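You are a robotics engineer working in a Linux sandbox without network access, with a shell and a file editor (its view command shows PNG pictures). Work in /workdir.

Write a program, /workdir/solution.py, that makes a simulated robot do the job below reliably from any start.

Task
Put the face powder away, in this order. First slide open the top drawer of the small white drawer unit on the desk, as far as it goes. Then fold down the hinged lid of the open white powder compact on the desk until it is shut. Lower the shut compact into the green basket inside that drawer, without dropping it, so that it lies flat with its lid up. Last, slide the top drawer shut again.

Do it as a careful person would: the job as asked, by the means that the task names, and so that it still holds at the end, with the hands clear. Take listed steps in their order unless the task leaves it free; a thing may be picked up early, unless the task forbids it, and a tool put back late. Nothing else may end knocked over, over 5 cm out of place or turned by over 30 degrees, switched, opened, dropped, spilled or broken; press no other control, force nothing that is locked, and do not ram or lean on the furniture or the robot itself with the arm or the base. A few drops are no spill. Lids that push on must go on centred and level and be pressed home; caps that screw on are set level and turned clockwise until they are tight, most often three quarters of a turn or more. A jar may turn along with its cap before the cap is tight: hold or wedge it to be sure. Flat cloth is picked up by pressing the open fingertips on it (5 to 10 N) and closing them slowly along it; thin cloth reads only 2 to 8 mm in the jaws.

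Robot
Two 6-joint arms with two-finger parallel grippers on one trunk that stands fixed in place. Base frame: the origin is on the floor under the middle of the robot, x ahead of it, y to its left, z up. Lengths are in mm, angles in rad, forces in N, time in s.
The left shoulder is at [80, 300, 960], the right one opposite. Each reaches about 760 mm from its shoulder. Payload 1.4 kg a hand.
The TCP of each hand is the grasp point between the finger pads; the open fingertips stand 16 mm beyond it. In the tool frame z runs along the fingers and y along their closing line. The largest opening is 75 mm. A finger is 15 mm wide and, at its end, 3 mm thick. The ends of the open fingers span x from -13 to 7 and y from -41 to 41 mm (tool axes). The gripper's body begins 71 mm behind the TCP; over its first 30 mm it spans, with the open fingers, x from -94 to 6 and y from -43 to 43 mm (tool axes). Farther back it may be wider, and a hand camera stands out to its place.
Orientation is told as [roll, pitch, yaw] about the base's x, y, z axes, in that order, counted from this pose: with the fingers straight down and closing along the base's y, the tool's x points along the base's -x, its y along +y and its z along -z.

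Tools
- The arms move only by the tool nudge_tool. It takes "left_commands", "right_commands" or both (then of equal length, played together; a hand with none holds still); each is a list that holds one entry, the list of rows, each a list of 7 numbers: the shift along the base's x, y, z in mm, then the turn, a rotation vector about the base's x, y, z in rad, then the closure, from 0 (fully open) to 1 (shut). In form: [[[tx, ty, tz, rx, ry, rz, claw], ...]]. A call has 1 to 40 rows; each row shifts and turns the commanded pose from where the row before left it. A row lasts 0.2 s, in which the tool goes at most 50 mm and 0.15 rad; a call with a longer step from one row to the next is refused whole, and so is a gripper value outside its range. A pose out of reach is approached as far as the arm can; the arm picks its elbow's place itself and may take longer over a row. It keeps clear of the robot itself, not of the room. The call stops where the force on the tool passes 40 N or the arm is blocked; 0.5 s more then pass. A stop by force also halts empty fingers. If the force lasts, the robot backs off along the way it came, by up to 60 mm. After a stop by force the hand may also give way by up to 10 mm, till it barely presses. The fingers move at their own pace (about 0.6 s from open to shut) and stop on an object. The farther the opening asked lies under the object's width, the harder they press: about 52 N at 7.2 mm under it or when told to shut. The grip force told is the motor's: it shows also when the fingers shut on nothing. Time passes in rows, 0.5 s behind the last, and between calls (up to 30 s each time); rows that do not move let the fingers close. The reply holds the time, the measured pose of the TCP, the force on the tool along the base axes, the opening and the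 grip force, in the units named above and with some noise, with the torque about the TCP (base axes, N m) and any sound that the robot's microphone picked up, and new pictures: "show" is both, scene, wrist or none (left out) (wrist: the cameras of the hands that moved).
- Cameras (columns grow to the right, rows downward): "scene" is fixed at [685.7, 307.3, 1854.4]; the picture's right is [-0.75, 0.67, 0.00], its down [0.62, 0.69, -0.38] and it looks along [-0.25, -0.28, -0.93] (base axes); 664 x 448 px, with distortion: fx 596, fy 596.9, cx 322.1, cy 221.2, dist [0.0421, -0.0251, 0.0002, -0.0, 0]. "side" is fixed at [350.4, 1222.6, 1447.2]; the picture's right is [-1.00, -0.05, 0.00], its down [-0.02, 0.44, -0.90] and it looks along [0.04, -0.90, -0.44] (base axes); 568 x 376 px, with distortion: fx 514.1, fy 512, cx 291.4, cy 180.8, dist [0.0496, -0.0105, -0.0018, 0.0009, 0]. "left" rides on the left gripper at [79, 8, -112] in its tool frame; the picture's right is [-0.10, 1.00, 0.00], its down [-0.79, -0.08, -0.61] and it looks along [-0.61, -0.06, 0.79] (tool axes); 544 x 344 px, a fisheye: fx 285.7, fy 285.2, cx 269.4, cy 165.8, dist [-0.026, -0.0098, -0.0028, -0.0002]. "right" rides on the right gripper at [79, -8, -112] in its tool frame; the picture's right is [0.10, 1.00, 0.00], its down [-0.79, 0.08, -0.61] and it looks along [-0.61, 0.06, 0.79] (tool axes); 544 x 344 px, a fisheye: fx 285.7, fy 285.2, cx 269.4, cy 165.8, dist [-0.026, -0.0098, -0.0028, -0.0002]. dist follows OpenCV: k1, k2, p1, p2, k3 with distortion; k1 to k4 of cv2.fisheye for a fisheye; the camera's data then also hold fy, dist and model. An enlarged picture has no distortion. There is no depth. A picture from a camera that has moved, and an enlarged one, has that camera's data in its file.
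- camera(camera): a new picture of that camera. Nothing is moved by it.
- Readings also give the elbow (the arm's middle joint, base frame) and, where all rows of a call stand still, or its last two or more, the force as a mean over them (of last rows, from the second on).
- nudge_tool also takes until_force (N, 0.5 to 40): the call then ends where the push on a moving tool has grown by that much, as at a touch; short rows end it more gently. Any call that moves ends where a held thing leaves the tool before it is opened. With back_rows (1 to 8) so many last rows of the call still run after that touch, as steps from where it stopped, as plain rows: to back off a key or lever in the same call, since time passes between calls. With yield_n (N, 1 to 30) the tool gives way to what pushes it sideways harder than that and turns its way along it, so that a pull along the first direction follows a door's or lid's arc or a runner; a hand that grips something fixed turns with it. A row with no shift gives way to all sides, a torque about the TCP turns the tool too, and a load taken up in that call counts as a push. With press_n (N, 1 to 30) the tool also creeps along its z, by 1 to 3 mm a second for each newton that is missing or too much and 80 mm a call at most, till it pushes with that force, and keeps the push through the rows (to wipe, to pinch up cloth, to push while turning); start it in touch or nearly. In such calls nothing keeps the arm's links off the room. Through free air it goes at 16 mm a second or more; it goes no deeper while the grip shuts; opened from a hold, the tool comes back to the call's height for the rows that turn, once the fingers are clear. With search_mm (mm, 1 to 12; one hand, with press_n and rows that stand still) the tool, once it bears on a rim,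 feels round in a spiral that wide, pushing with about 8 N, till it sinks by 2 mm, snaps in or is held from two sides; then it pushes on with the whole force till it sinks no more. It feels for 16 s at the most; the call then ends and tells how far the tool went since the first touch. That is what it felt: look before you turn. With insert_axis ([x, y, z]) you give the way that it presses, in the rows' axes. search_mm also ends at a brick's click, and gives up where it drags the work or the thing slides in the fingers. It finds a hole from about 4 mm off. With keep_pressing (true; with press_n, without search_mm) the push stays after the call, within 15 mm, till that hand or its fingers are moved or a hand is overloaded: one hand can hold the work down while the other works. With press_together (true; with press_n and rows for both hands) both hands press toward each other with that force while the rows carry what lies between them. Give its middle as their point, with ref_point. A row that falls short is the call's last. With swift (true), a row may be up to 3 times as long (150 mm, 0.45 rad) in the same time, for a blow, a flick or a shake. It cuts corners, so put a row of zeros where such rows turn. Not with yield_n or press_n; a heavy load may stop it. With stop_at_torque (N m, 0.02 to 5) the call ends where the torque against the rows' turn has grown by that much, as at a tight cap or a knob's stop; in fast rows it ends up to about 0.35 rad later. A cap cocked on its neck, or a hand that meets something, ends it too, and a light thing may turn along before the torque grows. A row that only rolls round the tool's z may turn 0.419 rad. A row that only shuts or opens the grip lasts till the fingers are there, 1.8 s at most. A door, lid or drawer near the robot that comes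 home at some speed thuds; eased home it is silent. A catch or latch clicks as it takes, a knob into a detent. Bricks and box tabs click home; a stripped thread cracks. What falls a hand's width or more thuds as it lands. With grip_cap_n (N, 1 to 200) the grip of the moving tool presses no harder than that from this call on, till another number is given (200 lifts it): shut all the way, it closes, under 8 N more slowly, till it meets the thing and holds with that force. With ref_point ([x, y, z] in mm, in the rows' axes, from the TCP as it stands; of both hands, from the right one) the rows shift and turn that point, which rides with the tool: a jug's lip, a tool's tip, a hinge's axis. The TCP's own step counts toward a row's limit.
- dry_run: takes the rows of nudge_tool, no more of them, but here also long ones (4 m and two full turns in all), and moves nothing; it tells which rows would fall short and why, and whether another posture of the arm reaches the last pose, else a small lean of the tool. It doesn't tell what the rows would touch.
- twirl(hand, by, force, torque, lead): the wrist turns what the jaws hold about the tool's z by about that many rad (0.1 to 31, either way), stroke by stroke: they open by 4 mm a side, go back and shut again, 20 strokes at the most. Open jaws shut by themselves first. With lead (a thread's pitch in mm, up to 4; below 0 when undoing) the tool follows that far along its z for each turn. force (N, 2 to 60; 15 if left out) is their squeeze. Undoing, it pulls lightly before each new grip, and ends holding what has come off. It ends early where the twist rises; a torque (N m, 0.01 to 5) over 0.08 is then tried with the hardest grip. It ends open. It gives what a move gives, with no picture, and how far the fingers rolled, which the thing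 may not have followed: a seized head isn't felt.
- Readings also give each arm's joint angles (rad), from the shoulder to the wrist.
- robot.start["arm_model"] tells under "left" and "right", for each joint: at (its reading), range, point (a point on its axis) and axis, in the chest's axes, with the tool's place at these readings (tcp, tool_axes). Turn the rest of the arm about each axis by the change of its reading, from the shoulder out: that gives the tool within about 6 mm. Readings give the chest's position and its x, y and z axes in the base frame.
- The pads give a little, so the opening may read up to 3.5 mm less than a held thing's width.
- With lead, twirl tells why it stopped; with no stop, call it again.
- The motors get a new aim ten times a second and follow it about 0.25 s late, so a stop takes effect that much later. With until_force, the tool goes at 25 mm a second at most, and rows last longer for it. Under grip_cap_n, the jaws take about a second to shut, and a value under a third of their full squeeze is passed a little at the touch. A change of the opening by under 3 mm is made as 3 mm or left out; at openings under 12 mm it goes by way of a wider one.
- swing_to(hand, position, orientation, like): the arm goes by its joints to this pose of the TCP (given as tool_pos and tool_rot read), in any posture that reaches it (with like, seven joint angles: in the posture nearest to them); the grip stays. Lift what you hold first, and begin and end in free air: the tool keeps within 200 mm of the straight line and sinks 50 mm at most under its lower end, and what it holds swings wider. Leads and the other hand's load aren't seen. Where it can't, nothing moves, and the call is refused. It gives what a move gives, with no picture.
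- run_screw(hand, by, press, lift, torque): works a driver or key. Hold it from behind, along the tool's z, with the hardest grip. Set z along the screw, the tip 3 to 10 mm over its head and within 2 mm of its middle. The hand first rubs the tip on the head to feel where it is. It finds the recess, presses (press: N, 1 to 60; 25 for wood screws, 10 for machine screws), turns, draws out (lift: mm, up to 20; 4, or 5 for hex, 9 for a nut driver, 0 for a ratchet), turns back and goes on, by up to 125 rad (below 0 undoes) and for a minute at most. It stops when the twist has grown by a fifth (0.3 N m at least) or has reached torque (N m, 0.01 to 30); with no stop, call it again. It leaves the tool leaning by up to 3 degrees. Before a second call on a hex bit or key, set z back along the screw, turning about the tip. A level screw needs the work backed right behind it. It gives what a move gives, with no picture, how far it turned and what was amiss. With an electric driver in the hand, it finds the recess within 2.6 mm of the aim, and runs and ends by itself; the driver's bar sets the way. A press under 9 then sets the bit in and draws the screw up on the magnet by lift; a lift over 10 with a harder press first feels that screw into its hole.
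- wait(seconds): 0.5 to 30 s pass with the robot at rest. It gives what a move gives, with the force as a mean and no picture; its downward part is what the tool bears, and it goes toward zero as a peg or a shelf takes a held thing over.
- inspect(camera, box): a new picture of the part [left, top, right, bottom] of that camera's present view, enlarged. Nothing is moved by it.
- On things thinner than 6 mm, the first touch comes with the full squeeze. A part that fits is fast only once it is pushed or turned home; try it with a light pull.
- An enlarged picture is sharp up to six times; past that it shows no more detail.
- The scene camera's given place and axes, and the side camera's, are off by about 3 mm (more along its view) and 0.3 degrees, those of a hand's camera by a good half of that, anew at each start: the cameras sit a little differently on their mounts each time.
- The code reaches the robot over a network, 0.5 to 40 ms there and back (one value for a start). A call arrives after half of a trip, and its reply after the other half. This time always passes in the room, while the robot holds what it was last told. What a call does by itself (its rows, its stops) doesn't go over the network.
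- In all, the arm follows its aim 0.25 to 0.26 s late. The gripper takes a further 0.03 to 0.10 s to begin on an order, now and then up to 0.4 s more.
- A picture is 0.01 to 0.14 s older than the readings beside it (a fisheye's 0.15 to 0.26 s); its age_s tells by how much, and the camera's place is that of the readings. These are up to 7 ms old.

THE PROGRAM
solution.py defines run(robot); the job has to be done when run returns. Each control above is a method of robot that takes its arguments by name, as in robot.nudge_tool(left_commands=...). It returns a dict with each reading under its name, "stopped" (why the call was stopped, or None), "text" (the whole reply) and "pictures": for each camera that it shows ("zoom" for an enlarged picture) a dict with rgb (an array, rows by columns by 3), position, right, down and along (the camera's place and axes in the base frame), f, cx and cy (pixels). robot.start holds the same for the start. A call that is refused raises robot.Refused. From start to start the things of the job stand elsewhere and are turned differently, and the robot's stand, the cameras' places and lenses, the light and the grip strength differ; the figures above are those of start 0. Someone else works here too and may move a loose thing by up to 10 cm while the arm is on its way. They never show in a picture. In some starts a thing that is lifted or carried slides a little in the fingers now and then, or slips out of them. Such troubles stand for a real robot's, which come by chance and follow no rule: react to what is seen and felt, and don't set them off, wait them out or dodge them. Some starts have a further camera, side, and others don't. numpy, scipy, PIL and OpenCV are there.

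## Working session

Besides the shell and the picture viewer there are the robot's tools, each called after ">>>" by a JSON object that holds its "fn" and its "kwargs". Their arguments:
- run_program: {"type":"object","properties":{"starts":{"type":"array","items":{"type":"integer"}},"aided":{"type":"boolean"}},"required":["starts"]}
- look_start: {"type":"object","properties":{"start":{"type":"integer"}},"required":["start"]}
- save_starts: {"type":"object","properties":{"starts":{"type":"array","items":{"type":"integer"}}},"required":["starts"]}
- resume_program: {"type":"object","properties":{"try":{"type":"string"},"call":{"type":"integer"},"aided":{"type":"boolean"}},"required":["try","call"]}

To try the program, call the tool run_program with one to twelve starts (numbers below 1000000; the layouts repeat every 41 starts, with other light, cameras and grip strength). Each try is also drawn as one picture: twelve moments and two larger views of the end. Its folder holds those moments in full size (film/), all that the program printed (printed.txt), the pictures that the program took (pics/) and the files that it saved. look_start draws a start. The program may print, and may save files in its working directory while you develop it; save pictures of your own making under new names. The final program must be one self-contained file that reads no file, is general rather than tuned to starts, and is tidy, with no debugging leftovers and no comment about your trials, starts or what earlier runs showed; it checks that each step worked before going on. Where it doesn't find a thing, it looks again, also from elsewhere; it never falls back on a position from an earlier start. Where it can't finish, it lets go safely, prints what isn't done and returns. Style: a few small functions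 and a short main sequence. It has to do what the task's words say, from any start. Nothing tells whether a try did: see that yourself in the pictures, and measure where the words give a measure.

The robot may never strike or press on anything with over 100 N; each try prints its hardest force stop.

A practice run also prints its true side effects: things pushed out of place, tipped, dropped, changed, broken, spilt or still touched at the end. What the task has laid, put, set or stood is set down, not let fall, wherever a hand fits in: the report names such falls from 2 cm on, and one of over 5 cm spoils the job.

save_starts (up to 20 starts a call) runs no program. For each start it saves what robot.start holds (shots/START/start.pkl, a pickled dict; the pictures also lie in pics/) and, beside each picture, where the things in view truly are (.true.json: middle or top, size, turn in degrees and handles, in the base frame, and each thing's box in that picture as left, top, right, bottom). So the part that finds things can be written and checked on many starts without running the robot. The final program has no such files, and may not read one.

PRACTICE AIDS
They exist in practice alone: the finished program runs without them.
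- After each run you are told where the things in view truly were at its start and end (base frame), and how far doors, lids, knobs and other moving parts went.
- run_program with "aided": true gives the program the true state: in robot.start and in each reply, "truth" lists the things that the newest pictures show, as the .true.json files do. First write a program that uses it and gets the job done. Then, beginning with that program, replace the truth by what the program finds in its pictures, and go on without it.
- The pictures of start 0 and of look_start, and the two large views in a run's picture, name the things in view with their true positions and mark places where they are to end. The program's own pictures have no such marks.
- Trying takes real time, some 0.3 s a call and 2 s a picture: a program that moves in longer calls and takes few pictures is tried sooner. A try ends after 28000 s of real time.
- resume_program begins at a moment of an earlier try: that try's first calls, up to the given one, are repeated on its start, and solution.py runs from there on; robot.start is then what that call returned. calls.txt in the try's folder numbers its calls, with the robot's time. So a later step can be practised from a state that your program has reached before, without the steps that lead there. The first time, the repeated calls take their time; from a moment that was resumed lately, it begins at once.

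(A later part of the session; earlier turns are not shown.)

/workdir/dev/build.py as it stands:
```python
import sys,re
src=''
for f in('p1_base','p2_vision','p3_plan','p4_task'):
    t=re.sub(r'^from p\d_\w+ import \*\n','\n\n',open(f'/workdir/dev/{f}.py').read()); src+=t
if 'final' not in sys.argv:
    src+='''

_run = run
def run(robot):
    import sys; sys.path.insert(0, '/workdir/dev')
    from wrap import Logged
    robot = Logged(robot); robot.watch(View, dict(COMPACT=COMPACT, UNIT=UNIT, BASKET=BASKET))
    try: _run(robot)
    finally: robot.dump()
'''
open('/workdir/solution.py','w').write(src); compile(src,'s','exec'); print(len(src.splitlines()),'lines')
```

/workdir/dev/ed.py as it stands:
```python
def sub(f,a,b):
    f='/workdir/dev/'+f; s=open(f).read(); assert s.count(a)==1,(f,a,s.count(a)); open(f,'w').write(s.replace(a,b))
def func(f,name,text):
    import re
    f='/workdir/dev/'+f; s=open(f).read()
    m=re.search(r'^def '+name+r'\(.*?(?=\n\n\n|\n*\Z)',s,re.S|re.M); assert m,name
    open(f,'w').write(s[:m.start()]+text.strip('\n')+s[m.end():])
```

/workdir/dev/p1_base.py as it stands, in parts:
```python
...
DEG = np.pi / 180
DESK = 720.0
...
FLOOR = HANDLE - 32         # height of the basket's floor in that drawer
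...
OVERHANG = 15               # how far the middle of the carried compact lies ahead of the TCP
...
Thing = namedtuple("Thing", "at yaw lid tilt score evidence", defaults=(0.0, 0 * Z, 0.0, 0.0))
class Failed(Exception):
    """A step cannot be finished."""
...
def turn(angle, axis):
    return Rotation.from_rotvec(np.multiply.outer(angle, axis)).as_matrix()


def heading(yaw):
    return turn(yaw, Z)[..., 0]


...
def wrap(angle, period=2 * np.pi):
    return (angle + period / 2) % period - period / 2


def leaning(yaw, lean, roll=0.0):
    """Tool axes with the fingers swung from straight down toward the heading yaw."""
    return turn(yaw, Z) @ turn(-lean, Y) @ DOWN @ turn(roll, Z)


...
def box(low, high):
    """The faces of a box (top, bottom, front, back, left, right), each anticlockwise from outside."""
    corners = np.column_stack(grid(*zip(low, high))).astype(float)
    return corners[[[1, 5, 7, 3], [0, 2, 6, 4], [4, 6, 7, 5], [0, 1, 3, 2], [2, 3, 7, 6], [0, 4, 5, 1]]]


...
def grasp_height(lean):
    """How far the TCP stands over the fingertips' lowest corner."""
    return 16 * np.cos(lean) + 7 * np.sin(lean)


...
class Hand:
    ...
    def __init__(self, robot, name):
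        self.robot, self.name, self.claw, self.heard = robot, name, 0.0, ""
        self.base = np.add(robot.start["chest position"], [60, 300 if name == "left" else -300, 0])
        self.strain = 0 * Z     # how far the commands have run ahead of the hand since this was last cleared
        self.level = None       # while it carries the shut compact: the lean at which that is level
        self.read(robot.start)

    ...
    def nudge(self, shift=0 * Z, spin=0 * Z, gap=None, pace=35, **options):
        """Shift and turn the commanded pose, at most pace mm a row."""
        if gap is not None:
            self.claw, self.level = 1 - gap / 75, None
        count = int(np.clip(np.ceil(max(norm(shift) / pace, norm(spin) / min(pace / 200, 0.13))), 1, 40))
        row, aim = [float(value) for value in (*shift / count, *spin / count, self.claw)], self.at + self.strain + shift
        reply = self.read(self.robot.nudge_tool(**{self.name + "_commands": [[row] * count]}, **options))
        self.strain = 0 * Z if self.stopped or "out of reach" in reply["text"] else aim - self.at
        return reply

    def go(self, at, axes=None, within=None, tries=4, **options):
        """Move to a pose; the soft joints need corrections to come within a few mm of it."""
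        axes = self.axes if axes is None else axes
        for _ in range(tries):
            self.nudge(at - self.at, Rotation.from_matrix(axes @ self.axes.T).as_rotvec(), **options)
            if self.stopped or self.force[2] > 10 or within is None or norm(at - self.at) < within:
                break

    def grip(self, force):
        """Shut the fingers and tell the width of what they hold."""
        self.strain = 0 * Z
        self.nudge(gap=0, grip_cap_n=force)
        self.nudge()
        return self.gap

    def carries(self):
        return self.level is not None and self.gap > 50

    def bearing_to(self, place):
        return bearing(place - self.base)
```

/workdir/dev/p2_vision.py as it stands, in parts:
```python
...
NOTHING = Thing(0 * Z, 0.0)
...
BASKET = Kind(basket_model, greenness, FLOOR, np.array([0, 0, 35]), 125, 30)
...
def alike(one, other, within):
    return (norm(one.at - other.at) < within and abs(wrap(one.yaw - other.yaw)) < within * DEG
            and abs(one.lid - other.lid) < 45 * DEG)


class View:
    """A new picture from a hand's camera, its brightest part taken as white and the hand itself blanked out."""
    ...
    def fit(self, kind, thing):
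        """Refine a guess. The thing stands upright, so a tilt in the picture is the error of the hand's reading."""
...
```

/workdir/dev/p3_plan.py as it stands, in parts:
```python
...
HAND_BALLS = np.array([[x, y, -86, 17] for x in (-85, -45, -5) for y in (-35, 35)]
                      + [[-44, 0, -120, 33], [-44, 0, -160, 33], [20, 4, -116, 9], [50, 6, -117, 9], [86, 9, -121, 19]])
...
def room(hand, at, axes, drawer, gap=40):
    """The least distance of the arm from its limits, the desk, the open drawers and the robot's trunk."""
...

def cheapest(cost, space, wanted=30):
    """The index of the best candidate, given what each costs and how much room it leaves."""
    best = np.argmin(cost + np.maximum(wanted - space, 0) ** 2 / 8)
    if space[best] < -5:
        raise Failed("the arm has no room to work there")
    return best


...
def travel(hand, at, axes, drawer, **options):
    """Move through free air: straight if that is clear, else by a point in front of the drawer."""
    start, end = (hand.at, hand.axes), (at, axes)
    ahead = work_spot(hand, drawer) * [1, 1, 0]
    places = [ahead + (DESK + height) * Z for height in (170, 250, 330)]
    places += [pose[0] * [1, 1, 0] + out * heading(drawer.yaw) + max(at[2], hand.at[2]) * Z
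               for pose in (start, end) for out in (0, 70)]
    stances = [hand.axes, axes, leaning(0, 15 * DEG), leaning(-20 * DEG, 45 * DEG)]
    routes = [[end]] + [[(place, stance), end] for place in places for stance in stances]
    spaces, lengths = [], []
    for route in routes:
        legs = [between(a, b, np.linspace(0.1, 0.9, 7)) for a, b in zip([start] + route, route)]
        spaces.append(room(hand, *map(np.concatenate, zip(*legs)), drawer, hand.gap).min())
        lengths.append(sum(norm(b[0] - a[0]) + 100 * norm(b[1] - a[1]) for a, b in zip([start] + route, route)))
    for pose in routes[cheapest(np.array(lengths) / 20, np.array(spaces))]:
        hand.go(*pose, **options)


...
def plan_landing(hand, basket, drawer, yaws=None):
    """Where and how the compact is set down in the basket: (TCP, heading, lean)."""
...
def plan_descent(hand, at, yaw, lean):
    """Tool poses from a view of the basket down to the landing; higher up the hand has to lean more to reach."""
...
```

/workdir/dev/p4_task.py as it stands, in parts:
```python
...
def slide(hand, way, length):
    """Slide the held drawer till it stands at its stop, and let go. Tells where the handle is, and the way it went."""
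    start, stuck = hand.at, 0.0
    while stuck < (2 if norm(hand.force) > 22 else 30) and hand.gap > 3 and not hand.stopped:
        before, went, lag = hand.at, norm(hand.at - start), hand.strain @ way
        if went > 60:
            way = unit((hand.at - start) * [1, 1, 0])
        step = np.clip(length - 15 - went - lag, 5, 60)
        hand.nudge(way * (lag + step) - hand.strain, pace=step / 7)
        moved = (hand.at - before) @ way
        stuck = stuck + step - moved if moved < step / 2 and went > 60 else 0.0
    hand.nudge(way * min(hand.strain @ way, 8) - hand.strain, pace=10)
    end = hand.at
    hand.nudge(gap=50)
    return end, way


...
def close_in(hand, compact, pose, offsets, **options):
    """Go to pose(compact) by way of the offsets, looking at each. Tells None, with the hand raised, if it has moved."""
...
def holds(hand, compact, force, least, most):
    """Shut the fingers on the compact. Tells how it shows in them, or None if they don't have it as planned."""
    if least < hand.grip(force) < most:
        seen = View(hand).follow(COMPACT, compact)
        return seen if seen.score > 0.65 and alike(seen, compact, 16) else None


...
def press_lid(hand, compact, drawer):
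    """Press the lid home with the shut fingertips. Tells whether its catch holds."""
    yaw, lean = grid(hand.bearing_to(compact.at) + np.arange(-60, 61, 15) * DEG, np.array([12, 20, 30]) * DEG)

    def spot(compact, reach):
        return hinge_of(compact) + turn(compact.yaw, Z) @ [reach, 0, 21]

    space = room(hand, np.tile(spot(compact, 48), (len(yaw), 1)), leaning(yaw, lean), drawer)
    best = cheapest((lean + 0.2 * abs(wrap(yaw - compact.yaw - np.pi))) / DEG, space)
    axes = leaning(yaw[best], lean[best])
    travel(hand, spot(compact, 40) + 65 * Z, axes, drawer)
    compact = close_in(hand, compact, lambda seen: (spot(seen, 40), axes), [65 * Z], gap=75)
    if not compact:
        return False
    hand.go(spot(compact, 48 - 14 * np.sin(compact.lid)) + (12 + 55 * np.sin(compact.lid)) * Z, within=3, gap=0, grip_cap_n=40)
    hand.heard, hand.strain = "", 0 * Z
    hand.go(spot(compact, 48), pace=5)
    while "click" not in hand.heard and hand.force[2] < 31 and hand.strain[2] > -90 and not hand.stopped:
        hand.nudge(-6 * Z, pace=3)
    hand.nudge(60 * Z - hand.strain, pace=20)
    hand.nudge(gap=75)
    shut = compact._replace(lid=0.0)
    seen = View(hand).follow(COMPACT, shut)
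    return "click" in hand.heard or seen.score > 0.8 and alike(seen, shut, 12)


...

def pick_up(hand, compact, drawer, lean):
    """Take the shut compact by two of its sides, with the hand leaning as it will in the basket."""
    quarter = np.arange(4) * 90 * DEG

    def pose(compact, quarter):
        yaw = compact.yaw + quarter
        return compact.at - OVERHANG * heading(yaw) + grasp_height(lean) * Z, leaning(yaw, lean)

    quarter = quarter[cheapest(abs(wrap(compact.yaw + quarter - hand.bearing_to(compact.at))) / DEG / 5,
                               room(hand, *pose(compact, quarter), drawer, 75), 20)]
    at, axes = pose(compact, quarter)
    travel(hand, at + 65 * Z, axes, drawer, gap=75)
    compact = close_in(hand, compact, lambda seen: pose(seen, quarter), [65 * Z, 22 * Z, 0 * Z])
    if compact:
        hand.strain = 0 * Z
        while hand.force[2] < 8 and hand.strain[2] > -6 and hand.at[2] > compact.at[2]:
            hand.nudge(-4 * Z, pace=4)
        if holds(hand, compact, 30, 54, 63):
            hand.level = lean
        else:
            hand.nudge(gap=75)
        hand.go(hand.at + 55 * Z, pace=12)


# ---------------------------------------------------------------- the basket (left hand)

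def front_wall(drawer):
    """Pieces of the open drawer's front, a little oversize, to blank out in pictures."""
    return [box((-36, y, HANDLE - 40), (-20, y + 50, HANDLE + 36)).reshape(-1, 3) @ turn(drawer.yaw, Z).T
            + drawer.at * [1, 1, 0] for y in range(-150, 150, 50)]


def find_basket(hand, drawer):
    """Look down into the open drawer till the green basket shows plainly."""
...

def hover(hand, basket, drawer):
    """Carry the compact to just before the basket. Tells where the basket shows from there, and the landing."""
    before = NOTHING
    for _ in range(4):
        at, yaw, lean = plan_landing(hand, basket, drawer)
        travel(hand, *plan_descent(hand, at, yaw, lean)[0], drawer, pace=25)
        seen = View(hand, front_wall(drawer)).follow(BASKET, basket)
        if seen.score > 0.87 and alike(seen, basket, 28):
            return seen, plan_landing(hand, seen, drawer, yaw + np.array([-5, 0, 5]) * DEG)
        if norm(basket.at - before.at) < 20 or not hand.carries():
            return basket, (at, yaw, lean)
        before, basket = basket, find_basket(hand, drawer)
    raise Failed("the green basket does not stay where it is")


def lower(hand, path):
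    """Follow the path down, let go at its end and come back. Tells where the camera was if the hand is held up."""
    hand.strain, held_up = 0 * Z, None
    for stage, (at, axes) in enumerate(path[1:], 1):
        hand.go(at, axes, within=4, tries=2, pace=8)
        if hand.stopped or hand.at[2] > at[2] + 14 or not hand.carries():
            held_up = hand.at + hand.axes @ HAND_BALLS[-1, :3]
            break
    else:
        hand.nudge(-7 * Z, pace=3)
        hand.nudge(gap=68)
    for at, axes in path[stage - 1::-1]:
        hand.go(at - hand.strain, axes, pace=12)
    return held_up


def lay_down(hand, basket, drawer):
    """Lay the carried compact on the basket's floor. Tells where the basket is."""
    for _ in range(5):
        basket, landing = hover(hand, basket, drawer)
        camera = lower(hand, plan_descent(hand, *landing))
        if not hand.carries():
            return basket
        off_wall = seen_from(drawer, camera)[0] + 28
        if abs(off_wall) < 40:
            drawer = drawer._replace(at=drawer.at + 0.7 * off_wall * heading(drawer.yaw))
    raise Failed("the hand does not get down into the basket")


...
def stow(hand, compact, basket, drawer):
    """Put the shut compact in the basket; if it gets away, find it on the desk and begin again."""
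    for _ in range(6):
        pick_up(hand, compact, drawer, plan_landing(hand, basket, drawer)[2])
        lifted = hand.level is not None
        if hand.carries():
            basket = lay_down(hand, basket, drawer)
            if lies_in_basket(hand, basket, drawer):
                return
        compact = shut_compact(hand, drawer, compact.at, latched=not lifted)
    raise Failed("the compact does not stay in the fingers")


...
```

```bash
cd /workdir/dev && python3 - <<'E'
from ed import *
sub('p1_base.py','''        self.level = None       # while it carries the shut compact: the lean at which that is level
''','''        self.trail = []         # the shifts and turns commanded since this was last cleared
        self.level = None       # while it carries the shut compact: the lean at which that is level
''')
sub('p1_base.py','''        self.strain = 0 * Z if self.stopped''','''        self.trail.append((shift, spin))
        self.strain = 0 * Z if self.stopped''')
sub('p1_base.py','''    def grip(self, force):''','''    def retrace(self):
        """Go back the way that the commands came."""
        for shift, spin in self.trail[::-1]:
            self.nudge(-shift, -spin, pace=12)

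    def grip(self, force):''')
sub('p3_plan.py','''def cheapest(cost, space, wanted=30):''','''def cheapest(cost, space, wanted=30, least=-5):''')
sub('p3_plan.py','''    if space[best] < -5:''','''    if space[best] < least:''')
sub('p3_plan.py','''np.array(lengths) / 20, np.array(spaces))]:''','''np.array(lengths) / 20, np.array(spaces), least=-np.inf)]:''')
sub('p4_task.py','''if norm(hand.force) > 22''','''if norm(hand.force) > 20''')
sub('p4_task.py','''    while "click" not in hand.heard and hand.force[2] < 31 and hand.strain[2] > -90 and not hand.stopped:
        hand.nudge(-6 * Z, pace=3)
''','''    while "click" not in hand.heard and hand.force[2] < 31 and hand.strain[2] > -90 and not hand.stopped:
        if hand.at[2] < spot(compact, 48)[2] - 5 and hand.force[2] < 8:
            break
        hand.nudge(-6 * Z, pace=3)
''')
func('p4_task.py','pick_up','''def pick_up(hand, compact, drawer, lean):
    """Take the shut compact by two sides, leaning as in the basket. Tells the height at which it felt the desk."""
    quarter = np.arange(4) * 90 * DEG

    def pose(compact, quarter):
        yaw = compact.yaw + quarter
        return compact.at - OVERHANG * heading(yaw) + grasp_height(lean) * Z, leaning(yaw, lean)

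    quarter = quarter[cheapest(abs(wrap(compact.yaw + quarter - hand.bearing_to(compact.at))) / DEG / 5,
                               room(hand, *pose(compact, quarter), drawer, 75), 20)]
    at, axes = pose(compact, quarter)
    travel(hand, at + 65 * Z, axes, drawer, gap=75)
    compact = close_in(hand, compact, lambda seen: pose(seen, quarter), [65 * Z, 22 * Z, 0 * Z])
    if not compact:
        return None
    hand.strain = 0 * Z
    while hand.force[2] < 8 and hand.strain[2] > -6 and hand.at[2] > compact.at[2]:
        hand.nudge(-4 * Z, pace=4)
    desk = hand.at[2] - grasp_height(lean)
    if holds(hand, compact, 30, 54, 63):
        hand.level = lean
    else:
        hand.nudge(gap=75)
    hand.go(hand.at + 55 * Z, pace=12)
    return desk
''')
func('p4_task.py','front_wall','''def front_wall(drawer, top):
    """Pieces of the open drawer's front, to blank out in pictures."""
    return [box((-36, y, top - 76), (-20, y + 50, top)).reshape(-1, 3) @ turn(drawer.yaw, Z).T + drawer.at * [1, 1, 0]
            for y in range(-150, 150, 50)]
''')
func('p4_task.py','hover','''def hover(hand, basket, drawer, floor):
    """Carry the compact to just before the basket. Tells where the basket shows from there, and the landing."""
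    before = NOTHING
    for _ in range(4):
        basket = Thing(np.append(basket.at[:2], floor), basket.yaw)
        at, yaw, lean = plan_landing(hand, basket, drawer)
        travel(hand, *plan_descent(hand, at, yaw, lean)[0], drawer, pace=25)
        fits = [View(hand, front_wall(drawer, floor + wall)).fit(BASKET._replace(level=floor), basket) for wall in (52, 64, 76)]
        seen = max(fits, key=lambda seen: min(seen.score, 0.86))
        if seen.score > 0.8 and alike(seen, basket, 32):
            basket = Thing(np.append(seen.at[:2], floor), seen.yaw)
            return basket, plan_landing(hand, basket, drawer, yaw + np.array([-5, 0, 5]) * DEG)
        if norm(basket.at - before.at) < 20 or not hand.carries():
            return basket, (at, yaw, lean)
        before, basket = basket, find_basket(hand, drawer)
    raise Failed("the green basket does not stay where it is")
''')
func('p4_task.py','lower','''def lower(hand, path):
    """Follow the path down, let go at its end and come back. Tells where the camera was if the hand is held up."""
    hand.go(*path[1], within=4, tries=2, pace=8)
    hand.trail, held_up = [], None
    for at, axes in path[2:]:
        hand.go(at, axes, within=4, tries=2, pace=8)
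        if hand.stopped or hand.at[2] > at[2] + 16 or not hand.carries():
            held_up = hand.at + hand.axes @ HAND_BALLS[-1, :3]
            break
    else:
        hand.nudge(-7 * Z, pace=3)
        hand.nudge(gap=68)
    hand.retrace()
    hand.go(*path[1], within=6, tries=3, pace=12)
    hand.go(*path[0], pace=12)
    return held_up
''')
sub('p4_task.py','''def lay_down(hand, basket, drawer):''','''def lay_down(hand, basket, drawer, floor):''')
sub('p4_task.py','''hover(hand, basket, drawer)
        camera''','''hover(hand, basket, drawer, floor)
        camera''')
sub('p4_task.py','''        pick_up(hand, compact, drawer, plan_landing(hand, basket, drawer)[2])''','''        desk = pick_up(hand, compact, drawer, plan_landing(hand, basket, drawer)[2])''')
sub('p4_task.py','''lay_down(hand, basket, drawer)
            if''','''lay_down(hand, basket, drawer, desk + FLOOR + 2 - DESK)
            if''')
E
cd .. && python3 dev/build.py; sed -n '/^def lies_in_basket/,$p' dev/p4_task.py
```

```text
911 lines
def lies_in_basket(hand, basket, drawer):
    """Look whether the compact lies shut and flat, lid up, with the green basket all round it."""
    x, y = grid([-35, 35], [-35, 35])
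    for distance in (240, 280):
        view = look_at(hand, basket.at + 30 * Z, distance, drawer)
        compact = view.search(COMPACT._replace(level=FLOOR), basket.at + np.column_stack([x, y, 0 * x]), np.arange(0, 360, 20) * DEG)
        if compact.score > 0.75 and compact.lid < 10 * DEG:
            _, green, known, _ = view.patch(BASKET, view.tool + turn(1, compact.tilt) @ (compact.at - view.tool), 12, 4, 1)
            ring = known & (abs(np.hypot(*np.indices(known.shape) - 12) - 11.5) < 1)
            if np.sum(green[ring] > 0.1) > 0.6 * ring.sum():
                return True
    return False


def stow(hand, compact, basket, drawer):
    """Put the shut compact in the basket; if it gets away, find it on the desk and begin again."""
    for _ in range(6):
        desk = pick_up(hand, compact, drawer, plan_landing(hand, basket, drawer)[2])
        lifted = hand.level is not None
        if hand.carries():
            basket = lay_down(hand, basket, drawer, desk + FLOOR + 2 - DESK)
            if lies_in_basket(hand, basket, drawer):
                return
        compact = shut_compact(hand, drawer, compact.at, latched=not lifted)
    raise Failed("the compact does not stay in the fingers")


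# ---------------------------------------------------------------- the job

def let_go(hand, drawer):
    """Put back on the desk what the hand carries, and open it."""
    if hand.carries():
        spot = work_spot(hand, drawer)
        at, axes = spot + grasp_height(hand.level) * Z, leaning(hand.bearing_to(spot), hand.level)
        travel(hand, at + 50 * Z, axes, drawer)
        hand.go(at - 5 * Z, within=8, tries=2, pace=6)
    if hand.claw == 1:
        hand.nudge(gap=75 if hand.gap > 20 else 25)
        hand.go(hand.at - 60 * hand.axes[:, 2], pace=15)


def run(robot):
    left, right = Hand(robot, "left"), Hand(robot, "right")
    aside = np.array([290, 480, HANDLE + 50]), leaning(20 * DEG, 10 * DEG)
    steps, drawer = ["open the drawer", "shut the compact", "lay it in the basket", "shut the drawer"], None
    try:
        left.go(*aside)
        shut, handle = open_drawer(right)
        drawer = handle._replace(at=handle.at - 8 * heading(handle.yaw))
        steps.pop(0)
        basket = find_basket(left, drawer)
        compact = shut_compact(left, drawer, work_spot(left, drawer) - 30 * (X + Y))
        steps.pop(0)
        stow(left, compact, basket, drawer)
        steps.pop(0)
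        travel(left, *aside, drawer)
        shut_drawer(right, shut, handle)
    except (Failed, robot.Refused) as error:
        print(f"Not done: {', '.join(steps)} ({error})")
        for hand in (left, right):
            let_go(hand, drawer)
```

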